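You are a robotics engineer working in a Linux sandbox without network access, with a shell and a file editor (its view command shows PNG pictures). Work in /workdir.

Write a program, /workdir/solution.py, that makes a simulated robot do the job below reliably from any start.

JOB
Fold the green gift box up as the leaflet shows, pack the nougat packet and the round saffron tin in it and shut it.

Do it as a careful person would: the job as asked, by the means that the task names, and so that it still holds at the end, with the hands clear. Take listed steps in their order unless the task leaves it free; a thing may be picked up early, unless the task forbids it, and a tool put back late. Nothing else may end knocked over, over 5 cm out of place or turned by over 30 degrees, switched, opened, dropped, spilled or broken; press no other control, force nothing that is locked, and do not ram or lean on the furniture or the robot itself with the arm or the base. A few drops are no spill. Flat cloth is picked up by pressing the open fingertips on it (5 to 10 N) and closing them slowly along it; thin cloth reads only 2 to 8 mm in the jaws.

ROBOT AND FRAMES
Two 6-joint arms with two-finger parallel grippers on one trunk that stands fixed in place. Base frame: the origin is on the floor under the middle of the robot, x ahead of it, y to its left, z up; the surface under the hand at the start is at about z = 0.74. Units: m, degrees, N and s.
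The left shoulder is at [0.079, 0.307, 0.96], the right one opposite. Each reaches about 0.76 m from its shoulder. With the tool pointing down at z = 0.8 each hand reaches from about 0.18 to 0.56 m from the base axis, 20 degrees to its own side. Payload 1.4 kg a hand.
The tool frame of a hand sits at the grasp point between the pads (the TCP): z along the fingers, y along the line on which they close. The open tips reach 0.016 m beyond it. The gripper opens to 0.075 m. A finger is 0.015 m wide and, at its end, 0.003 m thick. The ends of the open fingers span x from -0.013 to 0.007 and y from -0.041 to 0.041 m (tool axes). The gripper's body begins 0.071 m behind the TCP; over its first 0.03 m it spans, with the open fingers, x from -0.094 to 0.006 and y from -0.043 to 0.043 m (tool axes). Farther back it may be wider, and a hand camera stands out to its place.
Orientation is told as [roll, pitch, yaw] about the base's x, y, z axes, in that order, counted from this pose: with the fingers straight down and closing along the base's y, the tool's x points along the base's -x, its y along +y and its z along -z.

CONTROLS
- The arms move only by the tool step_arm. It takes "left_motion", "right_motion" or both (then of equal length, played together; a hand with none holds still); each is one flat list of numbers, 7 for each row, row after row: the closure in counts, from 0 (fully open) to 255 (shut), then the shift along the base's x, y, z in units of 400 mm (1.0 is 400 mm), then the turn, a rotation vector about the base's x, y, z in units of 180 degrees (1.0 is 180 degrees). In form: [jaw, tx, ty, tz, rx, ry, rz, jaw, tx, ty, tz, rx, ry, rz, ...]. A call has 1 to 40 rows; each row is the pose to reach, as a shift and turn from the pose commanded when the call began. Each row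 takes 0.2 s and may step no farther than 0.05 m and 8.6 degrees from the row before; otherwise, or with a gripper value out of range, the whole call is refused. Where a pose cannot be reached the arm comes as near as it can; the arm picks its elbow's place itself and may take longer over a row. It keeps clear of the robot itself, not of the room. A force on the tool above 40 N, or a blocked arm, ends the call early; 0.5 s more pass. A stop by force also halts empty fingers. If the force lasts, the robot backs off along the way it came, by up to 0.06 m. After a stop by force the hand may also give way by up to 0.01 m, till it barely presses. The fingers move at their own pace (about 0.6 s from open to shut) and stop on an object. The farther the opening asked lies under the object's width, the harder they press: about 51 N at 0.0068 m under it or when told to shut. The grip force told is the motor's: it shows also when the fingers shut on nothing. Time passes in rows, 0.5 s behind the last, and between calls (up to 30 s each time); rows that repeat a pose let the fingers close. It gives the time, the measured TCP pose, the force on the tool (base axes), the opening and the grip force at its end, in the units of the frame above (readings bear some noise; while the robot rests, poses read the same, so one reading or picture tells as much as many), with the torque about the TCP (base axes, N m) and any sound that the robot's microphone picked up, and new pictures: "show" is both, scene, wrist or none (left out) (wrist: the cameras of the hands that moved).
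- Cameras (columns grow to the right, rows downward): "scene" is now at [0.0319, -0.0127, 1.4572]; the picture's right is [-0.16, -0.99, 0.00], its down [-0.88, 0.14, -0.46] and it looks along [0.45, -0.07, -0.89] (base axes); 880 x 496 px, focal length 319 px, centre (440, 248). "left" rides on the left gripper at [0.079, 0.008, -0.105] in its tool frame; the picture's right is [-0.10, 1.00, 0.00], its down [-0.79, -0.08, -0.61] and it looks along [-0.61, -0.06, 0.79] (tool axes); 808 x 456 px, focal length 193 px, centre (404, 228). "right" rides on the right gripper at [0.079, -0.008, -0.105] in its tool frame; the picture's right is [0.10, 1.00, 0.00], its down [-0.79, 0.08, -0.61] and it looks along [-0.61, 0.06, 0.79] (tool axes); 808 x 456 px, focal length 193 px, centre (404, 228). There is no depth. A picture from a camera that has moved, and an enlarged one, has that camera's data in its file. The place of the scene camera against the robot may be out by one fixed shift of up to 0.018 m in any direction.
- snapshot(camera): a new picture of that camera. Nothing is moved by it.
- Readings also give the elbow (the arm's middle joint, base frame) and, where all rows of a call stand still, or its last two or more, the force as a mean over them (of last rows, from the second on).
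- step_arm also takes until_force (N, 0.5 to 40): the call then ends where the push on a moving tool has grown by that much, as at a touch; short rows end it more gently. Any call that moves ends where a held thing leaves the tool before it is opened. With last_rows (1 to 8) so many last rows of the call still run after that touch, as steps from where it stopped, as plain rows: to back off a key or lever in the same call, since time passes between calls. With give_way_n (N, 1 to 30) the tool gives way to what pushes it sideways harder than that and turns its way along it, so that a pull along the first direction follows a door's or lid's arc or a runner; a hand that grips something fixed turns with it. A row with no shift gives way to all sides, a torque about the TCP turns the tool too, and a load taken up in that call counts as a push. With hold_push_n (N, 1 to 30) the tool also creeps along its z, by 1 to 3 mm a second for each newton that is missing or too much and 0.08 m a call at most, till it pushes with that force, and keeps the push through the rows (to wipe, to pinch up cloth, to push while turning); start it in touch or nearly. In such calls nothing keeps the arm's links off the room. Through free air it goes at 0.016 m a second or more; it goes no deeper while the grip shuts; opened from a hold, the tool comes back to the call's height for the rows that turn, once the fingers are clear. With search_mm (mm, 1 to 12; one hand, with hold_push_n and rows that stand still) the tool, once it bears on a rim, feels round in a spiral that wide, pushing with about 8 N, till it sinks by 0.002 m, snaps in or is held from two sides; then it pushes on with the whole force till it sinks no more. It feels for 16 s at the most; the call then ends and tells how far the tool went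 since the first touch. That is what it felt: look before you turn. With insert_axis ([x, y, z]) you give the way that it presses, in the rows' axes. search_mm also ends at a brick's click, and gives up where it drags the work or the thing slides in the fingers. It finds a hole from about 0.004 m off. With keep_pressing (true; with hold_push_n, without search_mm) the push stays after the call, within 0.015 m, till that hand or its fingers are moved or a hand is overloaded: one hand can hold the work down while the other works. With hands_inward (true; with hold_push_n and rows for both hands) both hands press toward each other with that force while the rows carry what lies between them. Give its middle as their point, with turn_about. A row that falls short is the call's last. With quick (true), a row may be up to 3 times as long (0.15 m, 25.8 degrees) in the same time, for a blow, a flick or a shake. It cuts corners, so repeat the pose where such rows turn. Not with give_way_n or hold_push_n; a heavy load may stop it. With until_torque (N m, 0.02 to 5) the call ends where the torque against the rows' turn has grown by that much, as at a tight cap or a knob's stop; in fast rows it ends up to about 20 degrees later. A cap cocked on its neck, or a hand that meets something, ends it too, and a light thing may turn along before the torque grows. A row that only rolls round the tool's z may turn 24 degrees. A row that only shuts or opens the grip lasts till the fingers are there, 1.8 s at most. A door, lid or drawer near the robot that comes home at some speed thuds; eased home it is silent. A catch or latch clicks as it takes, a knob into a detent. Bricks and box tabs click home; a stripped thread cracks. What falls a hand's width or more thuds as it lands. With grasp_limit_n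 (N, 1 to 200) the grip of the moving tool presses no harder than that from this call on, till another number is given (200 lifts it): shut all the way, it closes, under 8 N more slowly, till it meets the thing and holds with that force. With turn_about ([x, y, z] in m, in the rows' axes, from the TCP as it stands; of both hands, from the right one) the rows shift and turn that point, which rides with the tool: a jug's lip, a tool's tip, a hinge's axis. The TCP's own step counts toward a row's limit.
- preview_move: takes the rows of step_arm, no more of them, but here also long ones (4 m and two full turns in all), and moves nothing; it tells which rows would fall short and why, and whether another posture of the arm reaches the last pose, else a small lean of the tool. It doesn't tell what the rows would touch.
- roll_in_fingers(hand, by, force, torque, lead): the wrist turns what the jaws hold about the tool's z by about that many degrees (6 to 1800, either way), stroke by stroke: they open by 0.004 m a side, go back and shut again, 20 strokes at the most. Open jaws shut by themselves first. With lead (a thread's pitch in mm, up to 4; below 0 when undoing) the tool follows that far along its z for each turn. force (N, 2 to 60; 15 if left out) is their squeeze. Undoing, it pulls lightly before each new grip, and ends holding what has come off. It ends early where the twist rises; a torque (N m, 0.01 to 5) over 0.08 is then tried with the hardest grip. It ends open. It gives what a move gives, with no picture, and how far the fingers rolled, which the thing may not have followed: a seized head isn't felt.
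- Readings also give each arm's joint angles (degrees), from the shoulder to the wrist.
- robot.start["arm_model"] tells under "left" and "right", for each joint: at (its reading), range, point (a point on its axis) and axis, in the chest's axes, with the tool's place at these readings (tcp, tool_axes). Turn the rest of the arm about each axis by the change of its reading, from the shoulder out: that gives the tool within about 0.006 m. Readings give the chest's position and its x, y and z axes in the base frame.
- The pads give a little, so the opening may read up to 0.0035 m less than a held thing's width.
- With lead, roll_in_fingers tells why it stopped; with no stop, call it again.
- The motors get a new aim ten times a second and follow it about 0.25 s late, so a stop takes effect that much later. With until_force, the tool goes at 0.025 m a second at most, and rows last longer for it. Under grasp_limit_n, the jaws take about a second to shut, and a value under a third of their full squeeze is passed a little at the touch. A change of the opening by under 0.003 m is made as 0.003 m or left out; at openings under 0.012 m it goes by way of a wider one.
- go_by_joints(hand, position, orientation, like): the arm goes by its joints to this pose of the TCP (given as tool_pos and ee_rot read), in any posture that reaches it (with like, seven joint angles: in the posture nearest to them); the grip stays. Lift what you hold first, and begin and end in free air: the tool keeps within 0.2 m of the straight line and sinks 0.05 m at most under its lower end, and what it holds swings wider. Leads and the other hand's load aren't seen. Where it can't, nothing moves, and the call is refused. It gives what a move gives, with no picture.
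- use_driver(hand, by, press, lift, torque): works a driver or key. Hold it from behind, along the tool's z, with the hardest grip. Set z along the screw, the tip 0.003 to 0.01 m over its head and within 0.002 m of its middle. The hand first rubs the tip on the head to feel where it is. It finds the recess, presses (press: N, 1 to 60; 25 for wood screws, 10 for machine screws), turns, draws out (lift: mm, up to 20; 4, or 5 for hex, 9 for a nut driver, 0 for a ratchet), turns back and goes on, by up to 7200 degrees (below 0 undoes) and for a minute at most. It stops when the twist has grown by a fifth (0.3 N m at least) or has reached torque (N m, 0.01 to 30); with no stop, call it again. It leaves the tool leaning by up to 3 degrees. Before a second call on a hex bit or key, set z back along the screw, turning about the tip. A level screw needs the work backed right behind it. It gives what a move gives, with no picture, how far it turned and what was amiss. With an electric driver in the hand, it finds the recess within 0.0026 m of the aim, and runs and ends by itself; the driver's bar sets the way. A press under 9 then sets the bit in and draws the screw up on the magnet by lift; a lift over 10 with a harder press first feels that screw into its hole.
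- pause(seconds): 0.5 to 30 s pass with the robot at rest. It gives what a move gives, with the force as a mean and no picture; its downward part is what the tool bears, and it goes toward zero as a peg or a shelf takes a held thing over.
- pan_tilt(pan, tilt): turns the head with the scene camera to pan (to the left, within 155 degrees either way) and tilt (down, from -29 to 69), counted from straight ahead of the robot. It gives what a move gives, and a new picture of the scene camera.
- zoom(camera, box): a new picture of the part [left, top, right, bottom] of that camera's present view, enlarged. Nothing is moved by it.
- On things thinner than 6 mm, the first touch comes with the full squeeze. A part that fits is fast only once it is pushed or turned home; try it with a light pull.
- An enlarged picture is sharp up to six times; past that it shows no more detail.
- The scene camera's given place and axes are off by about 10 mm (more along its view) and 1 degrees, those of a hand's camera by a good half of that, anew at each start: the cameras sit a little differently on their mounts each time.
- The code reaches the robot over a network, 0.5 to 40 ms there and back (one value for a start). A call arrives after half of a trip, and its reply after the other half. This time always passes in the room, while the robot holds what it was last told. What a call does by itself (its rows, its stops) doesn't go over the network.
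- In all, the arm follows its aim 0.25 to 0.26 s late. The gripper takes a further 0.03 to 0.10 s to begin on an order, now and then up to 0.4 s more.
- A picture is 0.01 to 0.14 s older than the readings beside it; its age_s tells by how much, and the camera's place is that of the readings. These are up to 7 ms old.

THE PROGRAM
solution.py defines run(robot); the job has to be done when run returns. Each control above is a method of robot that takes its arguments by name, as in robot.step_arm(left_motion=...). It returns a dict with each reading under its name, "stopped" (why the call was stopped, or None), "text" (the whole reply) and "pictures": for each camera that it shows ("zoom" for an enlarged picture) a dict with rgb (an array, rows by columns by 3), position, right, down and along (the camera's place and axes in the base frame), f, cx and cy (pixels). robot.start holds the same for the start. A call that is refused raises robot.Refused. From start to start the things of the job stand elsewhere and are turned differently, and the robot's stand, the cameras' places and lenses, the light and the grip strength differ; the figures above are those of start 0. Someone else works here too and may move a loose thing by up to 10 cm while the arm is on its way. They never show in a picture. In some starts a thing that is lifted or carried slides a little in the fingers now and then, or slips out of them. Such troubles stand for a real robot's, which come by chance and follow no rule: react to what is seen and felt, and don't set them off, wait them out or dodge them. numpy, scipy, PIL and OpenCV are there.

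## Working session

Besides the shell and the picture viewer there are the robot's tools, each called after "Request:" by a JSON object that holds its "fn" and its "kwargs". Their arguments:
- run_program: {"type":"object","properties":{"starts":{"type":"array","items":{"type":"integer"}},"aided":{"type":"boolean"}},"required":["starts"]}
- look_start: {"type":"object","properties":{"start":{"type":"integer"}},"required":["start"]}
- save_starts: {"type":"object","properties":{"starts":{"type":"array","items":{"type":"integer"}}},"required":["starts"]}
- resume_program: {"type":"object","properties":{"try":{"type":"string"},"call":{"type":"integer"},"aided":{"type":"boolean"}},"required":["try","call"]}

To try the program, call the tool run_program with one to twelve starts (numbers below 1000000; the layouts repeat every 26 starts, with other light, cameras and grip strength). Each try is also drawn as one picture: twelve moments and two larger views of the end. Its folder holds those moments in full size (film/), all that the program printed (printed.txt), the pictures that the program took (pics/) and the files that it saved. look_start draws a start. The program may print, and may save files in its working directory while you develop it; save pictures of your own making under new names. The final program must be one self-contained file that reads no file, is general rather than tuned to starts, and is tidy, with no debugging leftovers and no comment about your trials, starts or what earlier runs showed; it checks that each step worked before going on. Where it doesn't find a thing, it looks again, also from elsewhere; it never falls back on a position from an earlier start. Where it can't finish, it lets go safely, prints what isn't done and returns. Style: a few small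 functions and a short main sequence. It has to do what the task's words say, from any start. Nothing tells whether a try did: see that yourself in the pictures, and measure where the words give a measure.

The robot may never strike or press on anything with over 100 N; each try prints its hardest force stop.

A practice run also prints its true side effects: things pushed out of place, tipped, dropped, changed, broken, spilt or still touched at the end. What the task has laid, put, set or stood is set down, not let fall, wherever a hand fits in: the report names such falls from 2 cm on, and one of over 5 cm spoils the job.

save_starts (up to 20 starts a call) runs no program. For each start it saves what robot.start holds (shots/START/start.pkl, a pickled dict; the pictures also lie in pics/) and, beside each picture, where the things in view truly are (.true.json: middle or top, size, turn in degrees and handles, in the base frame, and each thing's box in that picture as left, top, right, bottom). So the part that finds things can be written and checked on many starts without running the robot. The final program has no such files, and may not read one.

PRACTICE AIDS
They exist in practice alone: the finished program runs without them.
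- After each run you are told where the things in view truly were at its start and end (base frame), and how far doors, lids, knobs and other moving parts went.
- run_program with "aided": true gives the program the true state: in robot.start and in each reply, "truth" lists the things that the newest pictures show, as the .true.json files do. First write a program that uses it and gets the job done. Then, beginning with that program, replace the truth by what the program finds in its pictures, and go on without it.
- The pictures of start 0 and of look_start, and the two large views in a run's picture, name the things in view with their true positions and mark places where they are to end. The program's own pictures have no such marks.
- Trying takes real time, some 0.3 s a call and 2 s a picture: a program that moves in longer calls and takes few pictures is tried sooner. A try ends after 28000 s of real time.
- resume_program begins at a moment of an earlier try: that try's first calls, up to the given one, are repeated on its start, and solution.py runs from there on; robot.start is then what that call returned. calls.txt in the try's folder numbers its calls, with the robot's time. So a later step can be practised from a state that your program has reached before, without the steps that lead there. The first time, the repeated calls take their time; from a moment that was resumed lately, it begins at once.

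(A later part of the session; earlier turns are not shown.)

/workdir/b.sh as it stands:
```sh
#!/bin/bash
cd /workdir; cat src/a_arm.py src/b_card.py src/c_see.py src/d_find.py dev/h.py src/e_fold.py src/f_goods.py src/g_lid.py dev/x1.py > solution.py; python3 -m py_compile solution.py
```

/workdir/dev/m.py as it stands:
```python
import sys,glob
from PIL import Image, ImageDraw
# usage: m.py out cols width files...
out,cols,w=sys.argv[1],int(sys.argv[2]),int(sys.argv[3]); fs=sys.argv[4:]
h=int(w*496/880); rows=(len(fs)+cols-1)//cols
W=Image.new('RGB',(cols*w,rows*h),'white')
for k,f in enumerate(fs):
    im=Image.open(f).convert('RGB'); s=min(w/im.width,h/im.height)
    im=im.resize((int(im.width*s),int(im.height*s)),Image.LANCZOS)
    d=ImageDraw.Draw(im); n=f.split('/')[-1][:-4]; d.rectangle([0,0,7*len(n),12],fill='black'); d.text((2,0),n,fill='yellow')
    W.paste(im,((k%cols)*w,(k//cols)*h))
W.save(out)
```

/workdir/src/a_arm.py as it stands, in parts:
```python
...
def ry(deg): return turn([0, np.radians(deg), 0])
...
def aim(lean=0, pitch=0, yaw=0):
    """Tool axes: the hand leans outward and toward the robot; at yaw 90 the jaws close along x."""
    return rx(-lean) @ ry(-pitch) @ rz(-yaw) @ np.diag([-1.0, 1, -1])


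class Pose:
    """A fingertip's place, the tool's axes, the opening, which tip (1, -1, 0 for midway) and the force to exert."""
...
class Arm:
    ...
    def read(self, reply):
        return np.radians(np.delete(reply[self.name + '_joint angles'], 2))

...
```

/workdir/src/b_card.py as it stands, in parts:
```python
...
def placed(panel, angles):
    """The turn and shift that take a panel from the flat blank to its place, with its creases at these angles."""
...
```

```bash
cd /workdir && cat src/f_goods.py src/g_lid.py
```

```text
NOUGAT, TIN = 'nougat packet', 'saffron tin'
THICK, WIDE = 17, 52
SURE = {NOUGAT: 0.82, TIN: 0.68}
# Places for the right hand that leave the scene camera a free view of the board.
ASIDE = ([260, -560, 960], [340, -20, 1000])


def top_of(name, yaw):
    """A thing's top seen from above at 1 mm a pixel, and a filter for the line printed round it."""
    x, y = np.tensordot(rz(-yaw)[:2, :2], np.mgrid[-56:57, -56:57] if name == NOUGAT else np.mgrid[-32:33, -32:33], 1)
    off = np.maximum(abs(x) - 41.8, abs(y) - 22.3) if name == NOUGAT else np.hypot(x, y) - 21.3
    line, flanks = np.exp(-off ** 2 / 0.6), np.exp(-(abs(off) - 2.4) ** 2 / 0.6)
    return np.float32(np.clip(4.2 - off, 0, 1) - np.exp(-off ** 2 / 3)), np.float32(flanks / flanks.sum() - line / line.sum())


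def find(view, name, near, reach, tops):
    """How well the thing is seen within reach of a place, the middle of its top, and its yaw."""
    red, green, blue = np.moveaxis(view.rgb, 2, 0)
    colour = np.minimum(red, blue) / 255 if name == NOUGAT else np.clip((red - green) / (red + green + 30), 0.08, 0.22) / 0.16
    offsets, tries = np.dstack(np.mgrid[-reach:reach + 1, -reach:reach + 1, 0:1][..., 0]), []
    for top in tops:
        grid = offsets + [*near[:2], top]
        plan = sample(colour, view.project(grid)) + np.float32(offsets.sum(2) % 2 * 0.06)  # Grain keeps plain ground from matching.
        for yaw in range(-90, 90, 2) if name == NOUGAT else [0]:
            body, line = top_of(name, yaw)
            scores = cv2.matchTemplate(plan, body, cv2.TM_CCOEFF_NORMED) + 2 * cv2.matchTemplate(plan, line, cv2.TM_CCORR)
            _, score, _, (column, row) = cv2.minMaxLoc(scores)
            tries.append((score, grid[row + len(body) // 2, column + len(body) // 2], yaw))
    return max(tries, key=lambda found: found[0])


def locate(rig, name):
    """Find a thing on the table or in the box with the scene camera."""
    for aside in ASIDE:
        rig.move({RIGHT: rig.in_room(RIGHT, aside, rz(-(aside[1] + 300) / 6) @ aim(0, 25), 75)}, swing=True)
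        middle = np.array([440, -160, TABLE])
        score, *found = find(glance(rig, middle, 900), name, middle, 400, [TABLE + 22])
        SAW(rig, name, score, *found)  #D
        if score > SURE[name]:
            return found
    raise Failed('the %s is not to be seen' % name)


def clear_of_board(rig):
    """The least y of the box at which its right flap, and a finger beside it, keep off the board."""
    (nougat, yaw), (tin, _) = locate(rig, NOUGAT), locate(rig, TIN)
    x, y, _ = (np.mgrid[-65:66:5, -95:96:5, 0:1].reshape(3, -1).T @ rz(yaw).T + (nougat + tin) / 2).T
    return (y + np.interp(abs(x - 385), [30, 50, 85, 110], [241, 228, 228, 180])).max()


def grip_for(rig, name, top, yaw):
    """The pose in which to grip a thing, and the hand's pitch in it."""
    def take(pitch, turned):
        return rig.in_room(RIGHT, top - [0, 0, THICK - 4], rz(-turned) @ aim(0, pitch), 75)
    turns = [yaw, yaw - np.copysign(180, yaw)] if name == NOUGAT else [0, 40, -40, 80]
    choice = rig.choose(lambda c: {RIGHT: [take(*c), take(*c).but(by=[0, 0, 80])]}, [(p, t) for p in (20, 28, 10, 36, 2) for t in turns])
    return take(*choice), choice[0]


def pick(rig, name, top, yaw, squeeze):
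    """Grip a thing where the hand's camera has last seen it; gives the hand's pitch."""
    for _ in range(4):
        above = grip_for(rig, name, top, yaw)[0].but(by=[0, 0, 45])
        rig.move({RIGHT: [above.but(by=[0, 0, 35]), above]}, swing=True, hold=2, show='wrist')
        aimed, (score, top, yaw) = top, find(hand_view(rig, RIGHT)[0], name, top, 170, [TABLE + THICK, TABLE + THICK + 8])
        SAW(rig, name, score, top, yaw)  #D
        if score < SURE[name]:
            break
        take, pitch = grip_for(rig, name, top, yaw)
        if np.linalg.norm(top - aimed) < 14 and np.trace(take.axes.T @ above.axes) > 2.97:
            rig.move({RIGHT: [take.but(by=[0, 0, 25]), take]})
            rig.move({RIGHT: take.but(gap=WIDE - 4, grip=True)}, hold=8, grasp_limit_n=squeeze)
            T(rig, RIGHT)  #D
            return pitch
    raise Failed('the hand has lost sight of the %s' % name)


def carry(rig, path, step):
    for pose in path:
        if not WIDE - 8 < rig.width(RIGHT) < WIDE + 8:
            raise Failed('the hand does not hold its load')
        rig.move({RIGHT: pose}, step=step)
        T(rig, RIGHT)  #D


def in_box(rig, place):
    return (np.abs(rz(-rig.yaw) @ (place - rig.origin))[:2] < [40, 70]).all()


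def pack_in(rig, name, y, squeeze):
    """Lay a thing on the floor of the box, and try again till it is seen there."""
    for _ in range(5):
        top, yaw = locate(rig, name)
        if in_box(rig, top):
            return
        with contextlib.suppress(Failed):
            pitch = pick(rig, name, top, yaw, squeeze)
            held = rig.at(RIGHT)
            put = held.but(p=[2, y, 7], axes=aim(0, max(pitch, 20)))
            raised, beside = held.but(p=[*held.p[:2], 95]), put.but(p=[0, 150, 95])
            carry(rig, [raised, beside, put.but(by=[0, 0, 88]), put.but(by=[0, 0, 12]), put.but(force=[0, 0, -1.5])], 14)
        rig.move({RIGHT: rig.at(RIGHT).slack().but(grip=False, gap=WIDE + 8)}, hold=4)
        rig.move({RIGHT: rig.at(RIGHT).back(max(0, 100 - rig.at(RIGHT).p[2]))}, hold=0, grasp_limit_n=200)
    raise Failed('the %s is not in the box' % name)


UPRIGHT = 2
# The lean and yaw of each hand at the side of the upright lid.
AT_LID = {LEFT: (60, -90), RIGHT: (80, 90)}


def lid_grip(lid):
    return Pose(on('lid', {'back': 90, 'lid': lid}, 180, 64), ry(-max(lid, -6)) @ aim(58, 0, -90), 3, grip=True)


def wing_push(side, fold, lid=UPRIGHT, force=0):
    """The front finger on the wing's outer face, the other just behind the lid."""
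    (lean, yaw), angles = AT_LID[side], {'back': 90, 'lid': lid, 'wing': fold}
    spot, (rot, shift) = on('wing', angles, 168, 111, -2.5), placed('lid', angles)
    return Pose(spot, ry(-lid) @ aim(lean, 0, yaw), max(0, (spot - shift) @ rot[:, 2] + 1), -np.sign(yaw),
                placed('wing', angles)[0] @ [0, 0, force])


def braced(rig, side, path, down):
    """The path of one hand, while the other stays put and takes up its sideways force."""
    return {side: path, -side: [rig.at(-side).but(force=[-pose.force[0], pose.force[1], -down]) for pose in path]}


def flatten_wing(rig, side):
    """Fold a wing flat against the lid and pinch both."""
    start = wing_push(side, -20)
    rig.move({side: [start.back(60), start, wing_push(side, 0)]}, swing=True)
    for folds, force in (((0, 15, 30), 5), ((45, 60), 4.5), ((75, 90), 4.5), ((105, 120, 135), 4.5)):
        rig.move(braced(rig, side, [wing_push(side, fold, force=force) for fold in folds], 3), step=6)
        T(rig, side)  #D
    rig.move(braced(rig, side, [wing_push(side, 150).but(grip=True)], 3), hold=0, grasp_limit_n=200)
    rig.move({side: wing_push(side, 172).but(grip=True)}, hold=8)
    T(rig, side)  #D
    if rig.width(side) < 3:
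        raise Failed('the %s wing slipped from the finger' % NAME[side])
    rig.expect(side, wing=170)


def free_wing(rig, side, lid):
    rig.move({side: [wing_push(side, fold, lid) for fold in range(160, 80, -15)]}, step=6)
    rig.move({side: rig.at(side).back(70)}, hold=0)
    rig.expect(side, wing=97)


def fold_wings(rig):
    """Fold both wings; the right hand keeps its wing and tips the lid forward."""
    take = lid_grip(-20).but(grip=False, gap=50)
    rig.move({LEFT: [take.back(78).but(by=[-6, 0, 0]), take]}, swing=True)
    pinch(rig, LEFT, 200)
    T(rig, LEFT)  #D
    rig.move({LEFT: [lid_grip(a).but(force=[0, 0, -3]) for a in (-20, -12, -4, UPRIGHT)]}, step=6)
    rig.expect(back=90, lid=UPRIGHT)
    look(rig)
    flatten_wing(rig, RIGHT)
    rig.move({RIGHT: rig.at(RIGHT).but(force=[0, 0, -3])})
    let_go(rig, LEFT, 40, 85)
    look(rig)
    flatten_wing(rig, LEFT)
    free_wing(rig, LEFT, UPRIGHT)
    park(rig, LEFT)
    rig.move({RIGHT: [wing_push(RIGHT, 172, a).but(grip=True, force=ry(-a) @ [0, 0, -3]) for a in (12, 20, 28, 35)]}, step=6)
    rig.expect(lid=35)
    look(rig)


def astride(lid, fold, slack=0, push=0, down=0):
    """Jaws astride the lid's front edge, the front tip on the tuck flap and the rear one on the lid."""
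    angles = {'back': 90, 'lid': lid, 'tuck': fold}
    pitch = max(0, lid + fold / 2 - 90)
    front, rear = on('tuck', angles, 260, 0, -1), on('lid', angles, 200, 0, -1)
    gap = max(10, (rear - front) @ ry(-lid)[:, 0] / cos(lid - pitch) - 2 + slack)
    return Pose(front, aim(22, pitch, 90), gap, -1, placed('tuck', angles)[0] @ [0, 0, push] - [0, 0, down])


def fold_tuck(rig):
    start = astride(35, -15)
    rig.move({LEFT: [start.but(by=[0, 0, 55]), start, astride(35, 0)]}, swing=True)
    for folds in ((0, 15, 30), (45, 60), (75, 90), (100, 108)):
        rig.move(braced(rig, LEFT, [astride(35, fold, 6, 8 - fold / 220) for fold in folds], 1), step=6)
        T(rig, LEFT)  #D
    rig.move(braced(rig, LEFT, [astride(35, 116, 0, 7), astride(35, 116, 0, 0, 2)], 1), step=6, hold=3)
    rig.expect(tuck=116)
    T(rig, LEFT)  #D


def on_lid(lid, gap, pitch, down):
    return Pose(on('lid', {'back': 90, 'lid': lid}, 194, 4, -1), aim(22, pitch, 90), gap, 1, [0, 0, -down])


def shut_lid(rig):
    """Lower the lid with the tuck flap held in till it is behind the front wall, then press the lid home."""
    free_wing(rig, RIGHT, 35)
    for steps in (((42, 2.5), (50, 3), (57, 3)), ((64, 3.5), (70, 3.5))):
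        rig.move({LEFT: [astride(lid, 116, down=force) for lid, force in steps]}, step=6)
        T(rig, LEFT)  #D
    rig.move({LEFT: [on_lid(72, 48, 32, 5), on_lid(76, 66, 20, 6)]}, step=6)
    T(rig, LEFT)  #D
    rig.move({LEFT: [on_lid(lid, 70, 15, force) for lid, force in ((83, 7), (90, 9), (90, 16))]}, step=6, hold=4)
    T(rig, LEFT)  #D
    rig.move({LEFT: [rig.at(LEFT).slack(), rig.at(LEFT).slack().but(by=[0, 0, 80])]}, step=5)
    rig.expect(lid=90, tuck=90)
    for side in NAME:
        rig.expect(side, wing=90)
    park(rig, LEFT, RIGHT)
    look(rig)
```

```bash
cd /workdir && P=runs/113_start4/pics && python3 dev/m.py /tmp/m.png 3 640 $P/436_zoom.png $P/439_right.png $P/441_right.png $P/443_right.png $P/445_right.png $P/448_right.png && cat dev/dry.py | head -120
```

```text
import sys; sys.path.insert(0,'/workdir')
import pickle, solution as S, numpy as np, io,contextlib,os
class Fake:
    def __init__(s,b): s.start=pickle.load(open('/workdir/shots/0/start.pkl','rb')); s.BOX=b
    def __getattr__(s,n): return lambda **k: dict(s.start, pictures={'zoom':0}, text='clock heard: click, click', stopped=None, truth=[], left_grip_width=0.004, right_grip_width=0.004)
os.chdir('/tmp'); S.DRY=True
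sys.path.insert(0,'/workdir/dev'); import col
pl=S.Rig.plan
def where():
    f=sys._getframe(3); return '%s:%d<%s:%d'%(f.f_code.co_name,f.f_lineno,f.f_back.f_code.co_name,f.f_back.f_lineno)
def plan(A,paths,step,swing):
    out=pl(A,paths,step,swing); n=len(next(iter(out.values()))); worst={}
    def note(k,v,lim):
        if v<lim and v<worst.get(k,(99,))[0]: worst[k]=(v,i)
    for i in list(range(0,n,2))+[n-1]:
        qs={s:(out[s][i][0] if s in out else A.arms[s].wanted) for s in S.NAME}
        ps={s:(out[s][i][1] if s in out else A.arms[s].pose) for s in S.NAME}
        ff={s:(0 if ps[s] is None else A.arms[s].forward(qs[s])[2][:3].T@A.frame(s)@ps[s].force/S.STIFFNESS) for s in qs}
        sp={s:A.arms[s].spheres(q+ff[s]) for s,q in qs.items()}
        for s in out:
            a=A.arms[s]; note(S.NAME[s][0]+'lead',130-np.linalg.norm(a.forward(qs[s]+ff[s])[0]-a.forward(qs[s])[0]),0)
        d=np.linalg.norm(sp[1][0][:,None]-sp[-1][0],axis=2)-sp[1][1][:,None]-sp[-1][1]; a,b=np.unravel_index(d.argmin(),d.shape)
        note('LR(%d,%d)'%(a,b) if 0 else 'LR',d.min(),12)
        for s in out:
            a=A.arms[s]; m=np.degrees(np.abs(a.limits-(qs[s]+ff[s])[:,None]).min(1)); note(S.NAME[s][0]+'J%d'%(m.argmin()+1),m.min(),5)
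            c,r=sp[s]; note(S.NAME[s][0]+'trunk',(np.linalg.norm(np.maximum(c[:,[0,2]]-[160,875],0),axis=1)-r).min(),5)
            q,p=out[s][i]; sw=swing and p is paths[s][0]
            if CHK:
                for h in col.chk(A.pose_of(s,q,p),S.half(A.folds,s),S.half(A.folds,-s),lim=7 if sw else 3).replace(' ear','_ear').split():
                    k,v=h.split(':')
                    if (sw and i>0) or '/f' not in k: note(S.NAME[s][0]+('*' if sw else ' ')+k,float(v),99)
    if worst: print('  ',where(),' '.join('%s=%.0f@%d/%d'%(k,*v,n) for k,v in worst.items()),file=sys.stderr)
    return out
S.look=S.glance=lambda *a,**k:None
def cal(A,n):
    for s in S.NAME:
        for w in S.VIEWS[:n]:
            p=S.Pose(w[:3],S.aim(*w[3:]))
            if A.room({s:[p]})>=8: A.move({s:p},swing=True)
        S.park(A,s)
LOC={}
def loc(A,name):
    for a in S.ASIDE[::-1]: A.move({-1: A.in_room(-1, a, S.rz(-(a[1]+300)/6)@S.aim(0,25), 75)}, swing=True)
    LOC[name]=LOC.get(name,0)+1
    return (np.array([385,-315,765.]) if LOC[name]%2 else A.origin+[0,0,20]),(-75 if name==S.NOUGAT else 0)
S.locate=loc; S.hand_view=lambda *a:[0]; S.find=lambda v,n,top,*a:(2,top,-75 if n==S.NOUGAT else 0); S.SAW=lambda *a:0
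S.carry=lambda A,path,step:[A.move({-1:p},step=step) for p in path]
S.Rig.tip=lambda A,s:A.at(s).p
S.calibrate=cal; S.find_blank=lambda A:S.park(A,1,-1)
CHK=os.environ.get('CHK','1')=='1'; S.Rig.plan=plan
for b in ([[345,50,740.]] if len(sys.argv)<2 else [[*([385]*(',' not in a)),*map(float,a.split(',')),740.] for a in sys.argv[1:]]):
    print(b,file=sys.stderr)
    try:
        with contextlib.redirect_stdout(io.StringIO()): S.run(Fake(b))
        print('ok',file=sys.stderr)
    except S.Failed as e:
        import traceback; print('FAIL',e,[(f.name,f.lineno) for f in traceback.extract_tb(e.__traceback__)][3:-3],file=sys.stderr)
```

View /tmp/m.png

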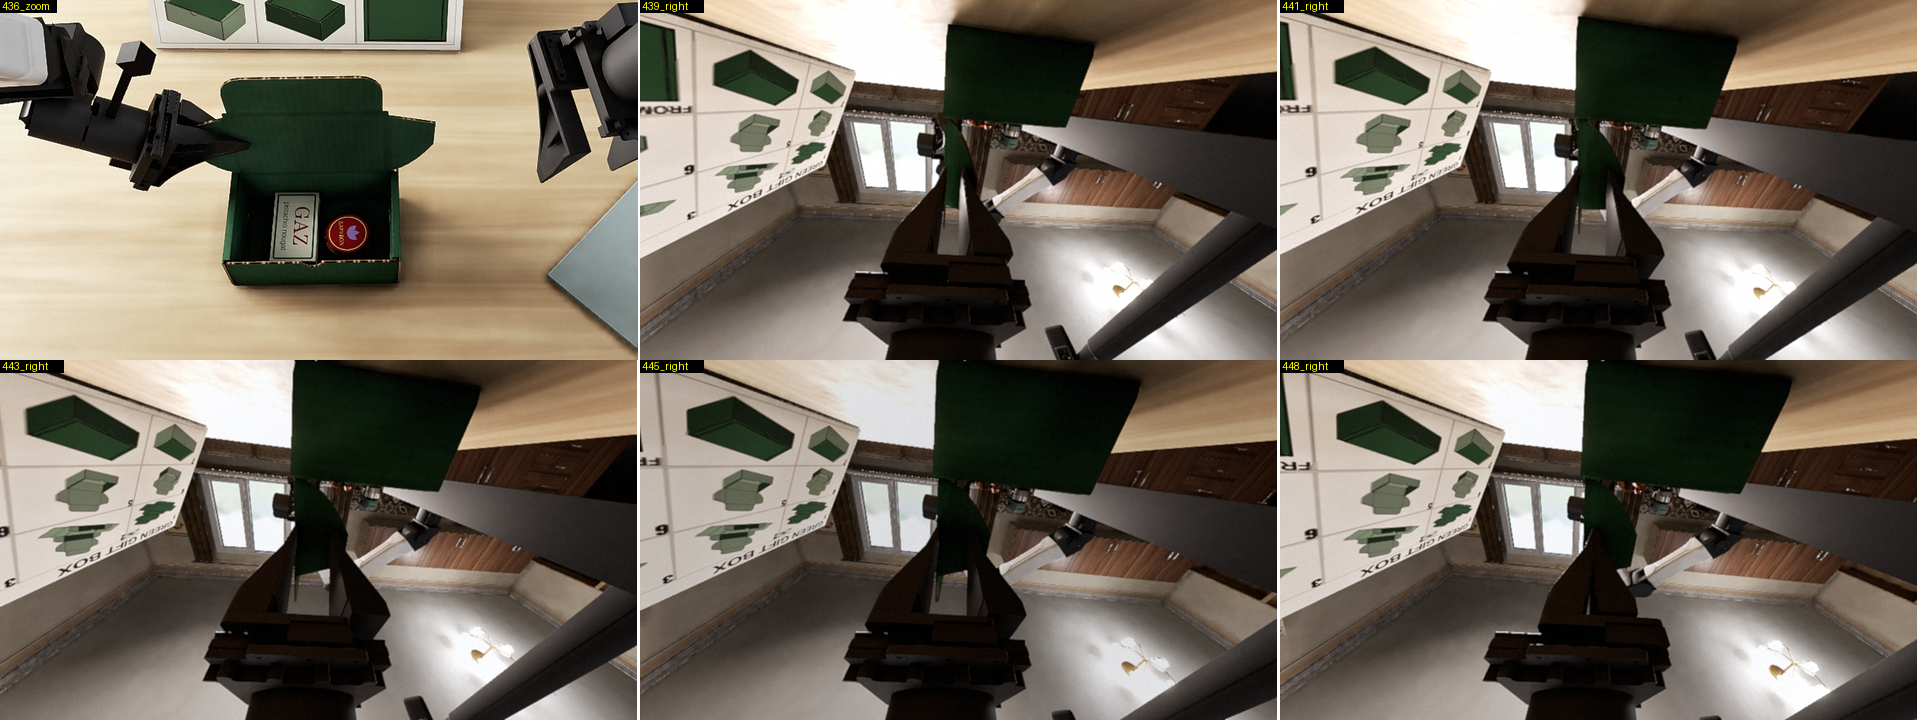

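```bash
cd /workdir && python3 - <<'E'
import re
p='src/g_lid.py'; s=open(p).read()
s=s.replace("""    return Pose(spot, ry(-lid) @ aim(lean, 0, yaw), max(0, (spot - shift) @ rot[:, 2] + 1), -np.sign(yaw),
                placed('wing', angles)[0] @ [0, 0, force])""","""    gap = max(0, (spot - shift) @ rot[:, 2] + np.interp(fold, [20, 70, 105, 140], [1, 18, 18, 1]))
    return Pose(spot, ry(-lid) @ aim(lean, 0, yaw), gap, -np.sign(yaw), placed('wing', angles)[0] @ [0, 0, force])""")
s=s.replace("the other just behind the lid","the other behind the lid")
open(p,'w').write(s)
E
./b.sh && CHK=0 python3 dev/dry.py 345,130 2>&1 | tail -20
```

```text
[345.0, 130.0, 740.0]
ok
```

Request:
{"fn": "resume_program", "kwargs": {"try": "112_start4", "call": 377, "aided": true}}

```text
start 4: the program ran to its end; ended at 981 s after 62 calls; force stops 0; side effects: none; picture: runs/114_start4/film.png
truly, at the start (base frame, m): green gift box middle [0.295, 0.1, 0.741], turned -90.0 degrees; nougat packet middle [0.39, -0.328, 0.756], turned -135.0 degrees; green gift box inside top [0.299, 0.1, 0.743], turned -90.0 degrees; round saffron tin middle [0.325, -0.262, 0.756], turned -135.0 degrees; green gift box front wall middle [0.209, 0.1, 0.741], turned to 0.0 degrees (shut 90.0, open 0.0); green gift box right outer wall middle [0.295, -0.023, 0.741], turned to -0.0 degrees (shut 90.0, open 0.0); green gift box right front ear middle [0.21, -0.015, 0.741], turned to -0.0 degrees (shut 90.0, open 0.0); green gift box back wall middle [0.381, 0.1, 0.741], turned to -0.0 degrees (shut 90.0, open 0.0); green gift box right wall top middle [0.295, -0.056, 0.741], turned to 0.0 degrees (shut 90.0, open 0.0); green gift box left front ear middle [0.21,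 0.215, 0.741], turned to -0.0 degrees (shut 90.0, open 0.0); green gift box left outer wall middle [0.295, 0.223, 0.741], turned to -0.0 degrees (shut 90.0, open 0.0); green gift box right back ear middle [0.38, -0.015, 0.741], turned to 0.0 degrees (shut 90.0, open 0.0); green gift box right inner wall middle [0.295, -0.088, 0.741], turned to 0.0 degrees (shut 90.0, open 0.0); green gift box left back ear middle [0.38, 0.215, 0.741], turned to 0.0 degrees (shut 90.0, open 0.0); green gift box left wall top middle [0.295, 0.256, 0.741], turned to 0.0 degrees (shut 90.0, open 0.0); green gift box lid middle [0.466, 0.1, 0.741], turned to -0.0 degrees (shut 90.0, open 0.0)
truly, at the end (base frame, m): green gift box middle [0.384, 0.104, 0.741], turned -91.0 degrees; sweets board middle [0.356, -0.294, 0.744], turned -135.0 degrees; green gift box right wall top middle [0.382, 0.013, 0.801], turned to 79.2 degrees (shut 90.0, open 0.0); green gift box left wall top middle [0.385, 0.194, 0.801], turned to 80.2 degrees (shut 90.0, open 0.0); green gift box right outer wall middle [0.382, 0.01, 0.771], turned to 89.6 degrees (shut 90.0, open 0.0); green gift box right front ear middle [0.35, 0.014, 0.77], turned to 89.5 degrees (shut 90.0, open 0.0); green gift box left outer wall middle [0.385, 0.197, 0.771], turned to 89.6 degrees (shut 90.0, open 0.0); green gift box left front ear middle [0.353, 0.194, 0.77], turned to 89.5 degrees (shut 90.0, open 0.0); green gift box right inner wall middle [0.382, 0.017, 0.773], turned to 99.9 degrees (shut 90.0, open 0.0); green gift box left inner wall middle [0.385, 0.19, 0.773], turned to 99.0 degrees (shut 90.0, open 0.0); green gift box right lid wing middle [0.383, 0.026, 0.777], turned to 103.3 degrees (shut 90.0, open 0.0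); green gift box left lid wing middle [0.386, 0.183, 0.777], turned to 96.4 degrees (shut 90.0, open 0.0); green gift box lid middle [0.384, 0.104, 0.798], turned to 91.5 degrees (shut 90.0, open 0.0); green gift box front wall middle [0.327, 0.105, 0.771], turned to 89.3 degrees (shut 90.0, open 0.0); green gift box tuck flap middle [0.33, 0.105, 0.77], turned to 88.0 degrees (shut 90.0, open 0.0); green gift box back wall middle [0.44, 0.102, 0.771], turned to 90.9 degrees (shut 90.0, open 0.0)
truly, parts that move: green gift box front wall turns from 90 (shut) to 0 (open) degrees: 0 at the start, 0 to 89.5 on the way, 89.3 at the end; green gift box right outer wall turns from 90 (shut) to 0 (open) degrees: -0 at the start, -0 to 89.6 on the way, 89.6 at the end; green gift box right front ear turns from 90 (shut) to 0 (open) degrees: -0 at the start, -0 to 89.5 on the way, 89.5 at the end; green gift box back wall turns from 90 (shut) to 0 (open) degrees: -0 at the start, -0 to 91.3 on the way, 90.9 at the end; green gift box right wall top turns from 90 (shut) to 0 (open) degrees: 0 at the start, 0 to 79.2 on the way, 79.2 at the end; green gift box left front ear turns from 90 (shut) to 0 (open) degrees: -0 at the start, -0 to 89.5 on the way, 89.5 at the end; green gift box left outer wall turns from 90 (shut) to 0 (open) degrees: -0 at the start, -0 to 89.6 on the way, 89.6 at the end; green gift box right back ear turns from 90 (shut) to 0 (open) degrees: 0 at the start, 0 to 89.5 on the way, 89.5 at the end
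done
```

```bash
cd /workdir && cat runs/114_start4/log.txt
```

```text
T380 fold_wings  BW=90 FW=89 LID=-7 Liw=99 Low=90 Ltp=80 Riw=100 Row=90 Rtp=79 Rwg=-4 box(16,-9,0)-1 | l(-2,0,-2) w2
L382 fold_wings n228 moved(-5,-2)0 LID=-1 box(2,-8,0)-1 | l(-4,1,-5) w2
T385 flatten_wing  Rwg=34 box(3,-7,1)-3 | l(-3,0,-4) w2 r(-13,1,-5) w16
T387 flatten_wing  Rwg=64 box(3,-7,1)-3 | l(-4,-2,-5) w2 r(-16,0,-5) w39
T389 flatten_wing  Rwg=88 box(4,-7,1)-2 | l(-5,-2,-5) w2 r(-13,-1,-5) w49
T391 flatten_wing  Rwg=130 box(5,-8,1)-1 | l(-5,-1,-5) w2 r(0,2,-3) w28
T394 flatten_wing  Rwg=172 box(4,-3,1)-2 | l(-4,3,-5) w2 r(-2,8,-2) w4
L398 fold_wings n244 moved(2,7)-2 Rfe=90 box(3,-8,0)-2 | l(1,2,-3) w40 r(-1,6,-2) w4
T401 flatten_wing  Lwg=28 box(-1,-6,0)0 | l(-6,1,-6) w17 r(-2,4,-2) w4
T403 flatten_wing  Lwg=66 box(-4,-5,0)0 | l(-7,0,-6) w39 r(-5,1,-2) w4
T405 flatten_wing  Lwg=108 Rbe=90 box(-3,-3,0)-1 | l(-7,-3,-5) w49 r(-6,1,-2) w4
T407 flatten_wing  Lwg=152 box(-1,-2,0)-2 | l(4,2,-4) w29 r(-7,0,-2) w4
T410 flatten_wing  Lwg=172 box(1,-5,1)-2 | l(-3,7,-6) w6 r(-3,4,-2) w4
L415 fold_wings n249 moved(6,8)-3 LID=33 Lwg=97 box(2,-7,2)-1 tilt 1 | r(1,6,0) w4
== wings 415 207s
T418 fold_tuck  LID=38 TK=24 box(1,-6,0)1 | l(-9,4,-6) w24 r(2,5,-3) w4
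T420 fold_tuck  TK=62 box(-1,-6,0)1 | l(-6,5,-9) w41 r(-3,3,-4) w4
T422 fold_tuck  TK=101 box(-1,-6,0)1 | l(-1,6,-9) w48 r(-5,2,-4) w4
T424 fold_tuck  TK=123 box(0,-6,0)1 | l(4,7,-5) w48 r(-5,2,-3) w4
T426 fold_tuck  box(1,-5,1)-0 | l(-3,4,-5) w37 r(-1,4,-2) w4
== tuck 426 250s
T430 shut_lid  LID=60 Lfe=90 Rwg=129 TK=119 box(0,-4,0)1 | l(-3,1,-3) w38 r(-3,3,-3) w48
T432 shut_lid  LID=76 Rwg=114 TK=116 box(-1,-1,0)2 | l(-7,0,-7) w38 r(-3,4,-3) w48
T434 shut_lid  LID=82 Rwg=103 TK=96 box(-7,0,0)2 | l(-7,8,-11) w66 r(-3,4,-2) w48
T436 shut_lid  LID=92 TK=88 box(-8,0,0)2 | l(-7,8,-6) w69 r(-3,4,-2) w48
L439 shut_lid n186 moved(-10,8)3 Lwg=96[90] Rwg=103[90] box(3,-8,0)-1 | 
== shut 439 306s
```

View /workdir/runs/114_start4/film.png

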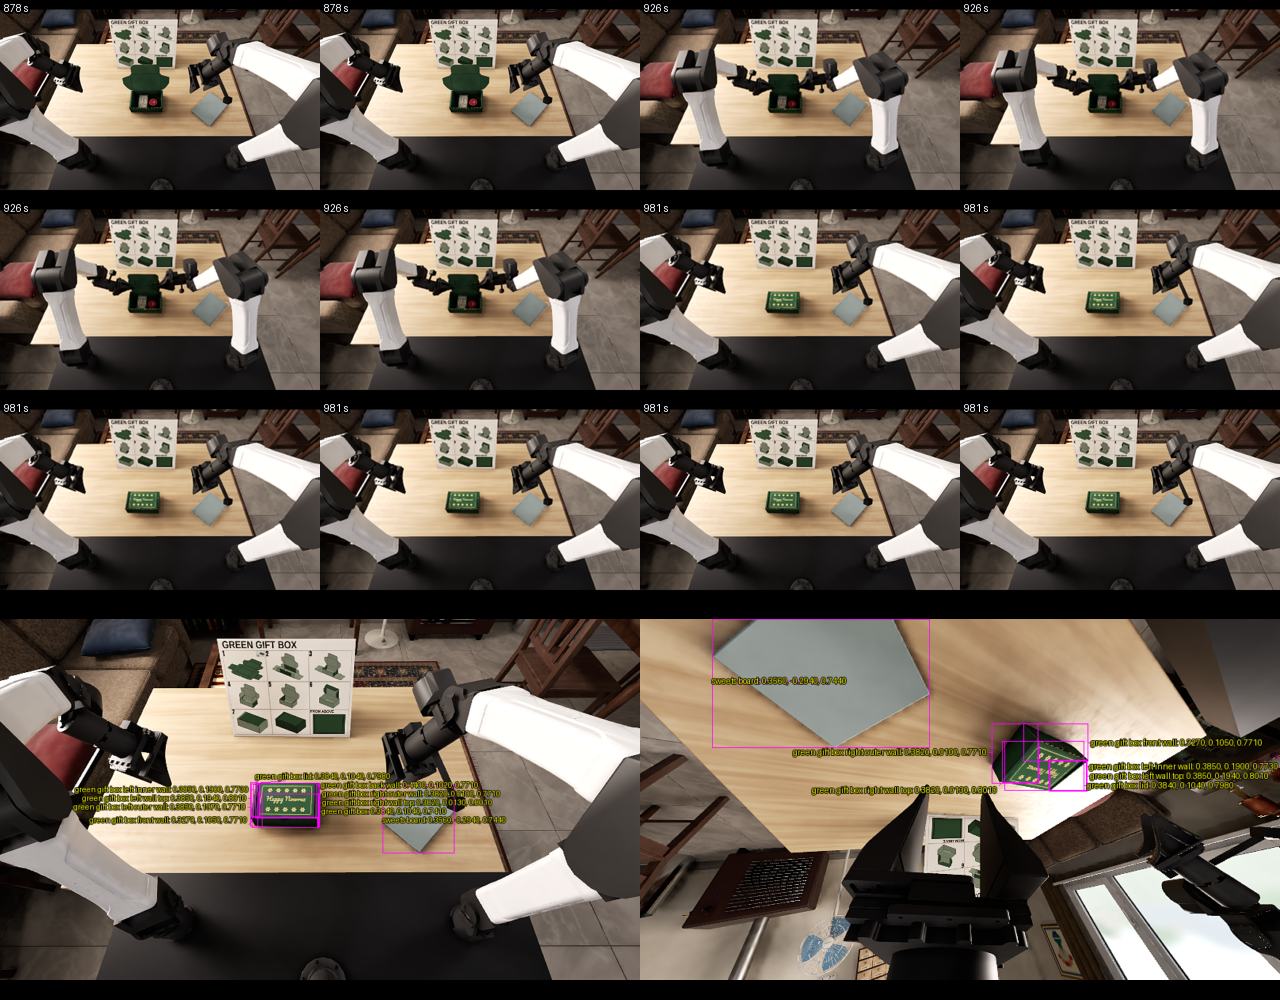

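```bash
cd /workdir && sed -i "s/    stages(robot, ALL\[9:\].*/    stages(robot, ALL)/" dev/x1.py && tail -3 dev/x1.py && ./b.sh && cp solution.py /tmp/sol_114.py
```

```text
def run(robot):
    if DRY: return stages(robot, ALL)
    stages(robot, ALL)
```

Request:
{"fn": "run_program", "kwargs": {"starts": [0,8,15,23], "aided": true}}

```text
start 0: the program ran to its end; ended at 298 s after 103 calls; force stops 0; side effects: none; picture: runs/115_start0/film.png
truly, at the start (base frame, m): green gift box middle [0.345, 0.05, 0.741], turned -90.0 degrees; nougat packet middle [0.385, -0.315, 0.756], turned -75.0 degrees; green gift box inside top [0.349, 0.05, 0.743], turned -90.0 degrees; round saffron tin middle [0.296, -0.338, 0.756], turned -75.0 degrees; sweets board middle [0.339, -0.327, 0.744], turned -75.0 degrees; green gift box left inner wall middle [0.345, 0.238, 0.741], turned to 0.0 degrees (shut 90.0, open 0.0); green gift box left wall top middle [0.345, 0.206, 0.741], turned to 0.0 degrees (shut 90.0, open 0.0); green gift box right inner wall middle [0.345, -0.138, 0.741], turned to 0.0 degrees (shut 90.0, open 0.0); green gift box left outer wall middle [0.345, 0.173, 0.741], turned to -0.0 degrees (shut 90.0, open 0.0); green gift box right wall top middle [0.345, -0.106, 0.741], turned to 0.0 degrees (shut 90.0, open 0.0); green gift box left front ear middle [0.26, 0.165, 0.741], turned to -0.0 degrees (shut 90.0, open 0.0); green gift box right outer wall middle [0.345, -0.073, 0.741], turned to -0.0 degrees (shut 90.0, open 0.0); green gift box left back ear middle [0.43, 0.165, 0.741], turned to 0.0 degrees (shut 90.0, open 0.0); green gift box right back ear middle [0.43, -0.065, 0.741], turned to 0.0 degrees (shut 90.0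, open 0.0); green gift box right front ear middle [0.26, -0.065, 0.741], turned to -0.0 degrees (shut 90.0, open 0.0); green gift box right lid wing middle [0.516, -0.054, 0.741], turned to 0.0 degrees (shut 90.0, open 0.0)
truly, at the end (base frame, m): green gift box middle [0.413, 0.133, 0.742], turned -87.0 degrees; nougat packet middle [0.385, -0.315, 0.756], turned -75.0 degrees; green gift box inside top [0.417, 0.133, 0.743], turned -87.0 degrees; round saffron tin middle [0.296, -0.338, 0.756], turned -75.0 degrees; green gift box front wall middle [0.339, 0.129, 0.765], turned to 53.9 degrees (shut 90.0, open 0.0); green gift box left front ear middle [0.334, 0.243, 0.764], turned to -0.1 degrees (shut 90.0, open 0.0); green gift box left outer wall middle [0.406, 0.255, 0.742], turned to 0.2 degrees (shut 90.0, open 0.0); green gift box left wall top middle [0.405, 0.288, 0.742], turned to -0.2 degrees (shut 90.0, open 0.0); green gift box right front ear middle [0.349, 0.014, 0.767], turned to 9.4 degrees (shut 90.0, open 0.0); green gift box back wall middle [0.499, 0.137, 0.742], turned to -0.1 degrees (shut 90.0, open 0.0); green gift box left inner wall middle [0.403, 0.32, 0.742], turned to 0.1 degrees (shut 90.0, open 0.0); green gift box left back ear middle [0.491, 0.252, 0.742], turned to 0.7 degrees (shut 90.0, open 0.0); green gift box right outer wall middle [0.419, 0.01, 0.742], turned to 0.0 degrees (shut 90.0, open 0.0); green gift box right wall top middle [0.421, -0.023, 0.742], turned to 1.2 degrees (shut 90.0, open 0.0); green gift box right back ear middle [0.503, 0.022, 0.742], turned to 0.0 degrees (shut 90.0, open 0.0); green gift box lid middle [0.583, 0.141, 0.742], turned to 0.0 degrees (shut 90.0, open 0.0)
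truly, parts that move: green gift box left inner wall turns from 90 (shut) to 0 (open) degrees: 0 at the start, 0 to 0.2 on the way, 0.1 at the end; green gift box left wall top turns from 90 (shut) to 0 (open) degrees: 0 at the start, -0.2 to 0 on the way, -0.2 at the end; green gift box right inner wall turns from 90 (shut) to 0 (open) degrees: 0 at the start, 0 to 0.1 on the way, 0.1 at the end; green gift box left outer wall turns from 90 (shut) to 0 (open) degrees: -0 at the start, -0 to 0.3 on the way, 0.2 at the end; green gift box right wall top turns from 90 (shut) to 0 (open) degrees: 0 at the start, -0.1 to 1.2 on the way, 1.2 at the end; green gift box left front ear turns from 90 (shut) to 0 (open) degrees: -0 at the start, -0.1 to -0 on the way, -0.1 at the end; green gift box right outer wall turns from 90 (shut) to 0 (open) degrees: -0 at the start, -1.3 to -0 on the way, 0 at the end; green gift box left back ear turns from 90 (shut) to 0 (open) degrees: 0 at the start, 0 to 0.7 on the way, 0.7 at the end
FAILED back_ear: the left hand closed on nothing ['back_ear:1188', 'shift:745']

start 8: the program ran to its end; ended at 302 s after 103 calls; force stops 0; side effects: none; picture: runs/115_start8/film.png
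truly, at the start (base frame, m): green gift box middle [0.445, 0.2, 0.741], turned -90.0 degrees; nougat packet middle [0.455, -0.159, 0.756], turned -31.0 degrees; green gift box inside top [0.449, 0.2, 0.743], turned -90.0 degrees; round saffron tin middle [0.407, -0.238, 0.756], turned -31.0 degrees; green gift box front wall middle [0.359, 0.2, 0.741], turned to 0.0 degrees (shut 90.0, open 0.0); green gift box left front ear middle [0.36, 0.315, 0.741], turned to -0.0 degrees (shut 90.0, open 0.0); green gift box left outer wall middle [0.445, 0.323, 0.741], turned to -0.0 degrees (shut 90.0, open 0.0); green gift box left wall top middle [0.445, 0.356, 0.741], turned to 0.0 degrees (shut 90.0, open 0.0); green gift box right front ear middle [0.36, 0.085, 0.741], turned to -0.0 degrees (shut 90.0, open 0.0); green gift box back wall middle [0.531, 0.2, 0.741], turned to -0.0 degrees (shut 90.0, open 0.0); green gift box left inner wall middle [0.445, 0.388, 0.741], turned to 0.0 degrees (shut 90.0, open 0.0); green gift box left back ear middle [0.53, 0.315, 0.741], turned to 0.0 degrees (shut 90.0, open 0.0); green gift box right outer wall middle [0.445, 0.077, 0.741], turned to -0.0 degrees (shut 90.0, open 0.0); green gift box right wall top middle [0.445, 0.044, 0.741], turned to 0.0 degrees (shut 90.0, open 0.0); green gift box right back ear middle [0.53, 0.085, 0.741], turned to 0.0 degrees (shut 90.0, open 0.0); green gift box right inner wall middle [0.445, 0.012, 0.741], turned to 0.0 degrees (shut 90.0, open 0.0)
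truly, at the end (base frame, m): green gift box middle [0.417, 0.15, 0.742], turned -89.0 degrees; nougat packet middle [0.455, -0.159, 0.756], turned -31.0 degrees; green gift box inside top [0.421, 0.151, 0.743], turned -89.0 degrees; round saffron tin middle [0.407, -0.238, 0.756], turned -31.0 degrees; green gift box front wall middle [0.344, 0.149, 0.766], turned to 55.7 degrees (shut 90.0, open 0.0); green gift box left front ear middle [0.342, 0.264, 0.765], turned to -0.0 degrees (shut 90.0, open 0.0); green gift box left outer wall middle [0.415, 0.273, 0.742], turned to 0.4 degrees (shut 90.0, open 0.0); green gift box left wall top middle [0.414, 0.306, 0.742], turned to -0.0 degrees (shut 90.0, open 0.0); green gift box right front ear middle [0.349, 0.035, 0.767], turned to 8.7 degrees (shut 90.0, open 0.0); green gift box back wall middle [0.503, 0.152, 0.742], turned to -0.0 degrees (shut 90.0, open 0.0); green gift box left inner wall middle [0.414, 0.339, 0.742], turned to 0.0 degrees (shut 90.0, open 0.0); green gift box left back ear middle [0.499, 0.267, 0.742], turned to 0.6 degrees (shut 90.0, open 0.0); green gift box right outer wall middle [0.419, 0.027, 0.742], turned to -0.0 degrees (shut 90.0, open 0.0); green gift box right wall top middle [0.419, -0.005, 0.742], turned to 1.3 degrees (shut 90.0, open 0.0); green gift box right back ear middle [0.503, 0.037, 0.742], turned to 0.1 degrees (shut 90.0, open 0.0); sweets board middle [0.431, -0.2, 0.744], turned -31.0 degrees
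truly, parts that move: green gift box front wall turns from 90 (shut) to 0 (open) degrees: 0 at the start, 0 to 111.8 on the way, 55.7 at the end; green gift box left front ear turns from 90 (shut) to 0 (open) degrees: -0 at the start, -0 to -0 on the way, -0 at the end; green gift box left outer wall turns from 90 (shut) to 0 (open) degrees: -0 at the start, -0 to 0.4 on the way, 0.4 at the end; green gift box left wall top turns from 90 (shut) to 0 (open) degrees: 0 at the start, -0.1 to 0 on the way, -0 at the end; green gift box right front ear turns from 90 (shut) to 0 (open) degrees: -0 at the start, -0 to 45.5 on the way, 8.7 at the end; green gift box back wall turns from 90 (shut) to 0 (open) degrees: -0 at the start, -0 to -0 on the way, -0 at the end; green gift box left inner wall turns from 90 (shut) to 0 (open) degrees: 0 at the start, 0 to 0.1 on the way, 0 at the end; green gift box left back ear turns from 90 (shut) to 0 (open) degrees: 0 at the start, 0 to 0.6 on the way, 0.6 at the end
FAILED back_ear: the left hand closed on nothing ['back_ear:1188', 'shift:745']

start 15: the program ran to its end; ended at 295 s after 101 calls; force stops 0; side effects: none; picture: runs/115_start15/film.png
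truly, at the start (base frame, m): green gift box middle [0.445, 0.15, 0.741], turned -90.0 degrees; nougat packet middle [0.539, -0.248, 0.756], turned 72.0 degrees; green gift box inside top [0.449, 0.15, 0.743], turned -90.0 degrees; round saffron tin middle [0.627, -0.277, 0.756], turned 72.0 degrees; green gift box left front ear middle [0.36, 0.265, 0.741], turned to -0.0 degrees (shut 90.0, open 0.0); green gift box left inner wall middle [0.445, 0.338, 0.741], turned to 0.0 degrees (shut 90.0, open 0.0); green gift box left wall top middle [0.445, 0.306, 0.741], turned to 0.0 degrees (shut 90.0, open 0.0); green gift box left outer wall middle [0.445, 0.273, 0.741], turned to -0.0 degrees (shut 90.0, open 0.0); green gift box front wall middle [0.359, 0.15, 0.741], turned to 0.0 degrees (shut 90.0, open 0.0); green gift box left back ear middle [0.53, 0.265, 0.741], turned to 0.0 degrees (shut 90.0, open 0.0); sweets board middle [0.584, -0.263, 0.744], turned 72.0 degrees
truly, at the end (base frame, m): green gift box middle [0.403, 0.135, 0.742], turned -88.0 degrees; nougat packet middle [0.539, -0.248, 0.756], turned 72.0 degrees; green gift box inside top [0.407, 0.135, 0.743], turned -88.0 degrees; round saffron tin middle [0.627, -0.277, 0.756], turned 72.0 degrees; green gift box front wall middle [0.328, 0.133, 0.764], turned to 50.9 degrees (shut 90.0, open 0.0); green gift box left front ear middle [0.325, 0.247, 0.763], turned to -0.1 degrees (shut 90.0, open 0.0); green gift box left outer wall middle [0.399, 0.258, 0.742], turned to 0.3 degrees (shut 90.0, open 0.0); green gift box left wall top middle [0.398, 0.291, 0.742], turned to -0.1 degrees (shut 90.0, open 0.0); green gift box right front ear middle [0.336, 0.018, 0.766], turned to 8.7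 degrees (shut 90.0, open 0.0); green gift box back wall middle [0.49, 0.138, 0.742], turned to -0.1 degrees (shut 90.0, open 0.0); green gift box left inner wall middle [0.397, 0.323, 0.742], turned to 0.1 degrees (shut 90.0, open 0.0); green gift box left back ear middle [0.484, 0.253, 0.742], turned to 0.6 degrees (shut 90.0, open 0.0); green gift box right outer wall middle [0.407, 0.012, 0.742], turned to 0.0 degrees (shut 90.0, open 0.0); green gift box right wall top middle [0.408, -0.021, 0.742], turned to 1.3 degrees (shut 90.0, open 0.0); green gift box right back ear middle [0.492, 0.023, 0.742], turned to 0.0 degrees (shut 90.0, open 0.0); green gift box lid middle [0.574, 0.141, 0.742], turned to 0.0 degrees (shut 90.0, open 0.0)
truly, parts that move: green gift box left front ear turns from 90 (shut) to 0 (open) degrees: -0 at the start, -0.1 to -0 on the way, -0.1 at the end; green gift box left inner wall turns from 90 (shut) to 0 (open) degrees: 0 at the start, 0 to 0.1 on the way, 0.1 at the end; green gift box left wall top turns from 90 (shut) to 0 (open) degrees: 0 at the start, -0.1 to 0 on the way, -0.1 at the end; green gift box left outer wall turns from 90 (shut) to 0 (open) degrees: -0 at the start, -0 to 0.3 on the way, 0.3 at the end; green gift box front wall turns from 90 (shut) to 0 (open) degrees: 0 at the start, 0 to 111 on the way, 50.9 at the end; green gift box left back ear turns from 90 (shut) to 0 (open) degrees: 0 at the start, 0 to 0.6 on the way, 0.6 at the end; green gift box right inner wall turns from 90 (shut) to 0 (open) degrees: 0 at the start, 0 to 0.1 on the way, 0.1 at the end; green gift box right wall top turns from 90 (shut) to 0 (open) degrees: 0 at the start, -0.1 to 1.3 on the way, 1.3 at the end
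FAILED back_ear: the left hand closed on nothing ['back_ear:1188', 'shift:745']

start 23: the program ran to its end; ended at 294 s after 99 calls; force stops 0; side effects: none; picture: runs/115_start23/film.png
truly, at the start (base frame, m): green gift box middle [0.395, 0.25, 0.741], turned -90.0 degrees; nougat packet middle [0.423, -0.114, 0.756], turned -77.0 degrees; green gift box inside top [0.399, 0.25, 0.743], turned -90.0 degrees; round saffron tin middle [0.332, -0.134, 0.756], turned -77.0 degrees; green gift box front wall middle [0.309, 0.25, 0.741], turned to 0.0 degrees (shut 90.0, open 0.0); green gift box right front ear middle [0.31, 0.135, 0.741], turned to -0.0 degrees (shut 90.0, open 0.0); green gift box left front ear middle [0.31, 0.365, 0.741], turned to -0.0 degrees (shut 90.0, open 0.0); green gift box right outer wall middle [0.395, 0.127, 0.741], turned to -0.0 degrees (shut 90.0, open 0.0); green gift box left outer wall middle [0.395, 0.373, 0.741], turned to -0.0 degrees (shut 90.0, open 0.0); green gift box right wall top middle [0.395, 0.094, 0.741], turned to 0.0 degrees (shut 90.0, open 0.0); green gift box back wall middle [0.481, 0.25, 0.741], turned to -0.0 degrees (shut 90.0, open 0.0); green gift box left wall top middle [0.395, 0.406, 0.741], turned to 0.0 degrees (shut 90.0, open 0.0); green gift box right back ear middle [0.48, 0.135, 0.741], turned to 0.0 degrees (shut 90.0, open 0.0); green gift box right inner wall middle [0.395, 0.062, 0.741], turned to 0.0 degrees (shut 90.0, open 0.0); green gift box left back ear middle [0.48, 0.365, 0.741], turned to 0.0 degrees (shut 90.0, open 0.0); green gift box left inner wall middle [0.395, 0.438, 0.741], turned to 0.0 degrees (shut 90.0, open 0.0)
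truly, at the end (base frame, m): green gift box middle [0.41, 0.186, 0.742], turned -88.0 degrees; nougat packet middle [0.423, -0.114, 0.756], turned -77.0 degrees; green gift box inside top [0.414, 0.186, 0.743], turned -88.0 degrees; round saffron tin middle [0.332, -0.134, 0.756], turned -77.0 degrees; green gift box front wall middle [0.336, 0.183, 0.765], turned to 53.7 degrees (shut 90.0, open 0.0); green gift box left front ear middle [0.332, 0.298, 0.764], turned to -1.3 degrees (shut 90.0, open 0.0); green gift box left outer wall middle [0.405, 0.309, 0.742], turned to 0.0 degrees (shut 90.0, open 0.0); green gift box left wall top middle [0.404, 0.342, 0.742], turned to -0.1 degrees (shut 90.0, open 0.0); green gift box right front ear middle [0.344, 0.069, 0.766], turned to 8.7 degrees (shut 90.0, open 0.0); green gift box back wall middle [0.496, 0.189, 0.742], turned to -0.0 degrees (shut 90.0, open 0.0); green gift box left inner wall middle [0.403, 0.374, 0.742], turned to 0.1 degrees (shut 90.0, open 0.0); green gift box left back ear middle [0.49, 0.304, 0.742], turned to 0.6 degrees (shut 90.0, open 0.0); green gift box right outer wall middle [0.414, 0.063, 0.742], turned to 0.0 degrees (shut 90.0, open 0.0); green gift box right wall top middle [0.416, 0.03, 0.742], turned to 1.1 degrees (shut 90.0, open 0.0); sweets board middle [0.376, -0.124, 0.744], turned -77.0 degrees; green gift box right back ear middle [0.499, 0.074, 0.742], turned to 0.0 degrees (shut 90.0, open 0.0)
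truly, parts that move: green gift box front wall turns from 90 (shut) to 0 (open) degrees: 0 at the start, 0 to 109.8 on the way, 53.7 at the end; green gift box right front ear turns from 90 (shut) to 0 (open) degrees: -0 at the start, -0 to 45.7 on the way, 8.7 at the end; green gift box left front ear turns from 90 (shut) to 0 (open) degrees: -0 at the start, -1.3 to -0 on the way, -1.3 at the end; green gift box right outer wall turns from 90 (shut) to 0 (open) degrees: -0 at the start, -1 to -0 on the way, 0 at the end; green gift box left outer wall turns from 90 (shut) to 0 (open) degrees: -0 at the start, -0 to 0.3 on the way, 0 at the end; green gift box right wall top turns from 90 (shut) to 0 (open) degrees: 0 at the start, -0.1 to 1.2 on the way, 1.1 at the end; green gift box back wall turns from 90 (shut) to 0 (open) degrees: -0 at the start, -0 to -0 on the way, -0 at the end; green gift box left wall top turns from 90 (shut) to 0 (open) degrees: 0 at the start, -0.1 to 0 on the way, -0.1 at the end
FAILED back_ear: the left hand closed on nothing ['back_ear:1188', 'shift:745']
```

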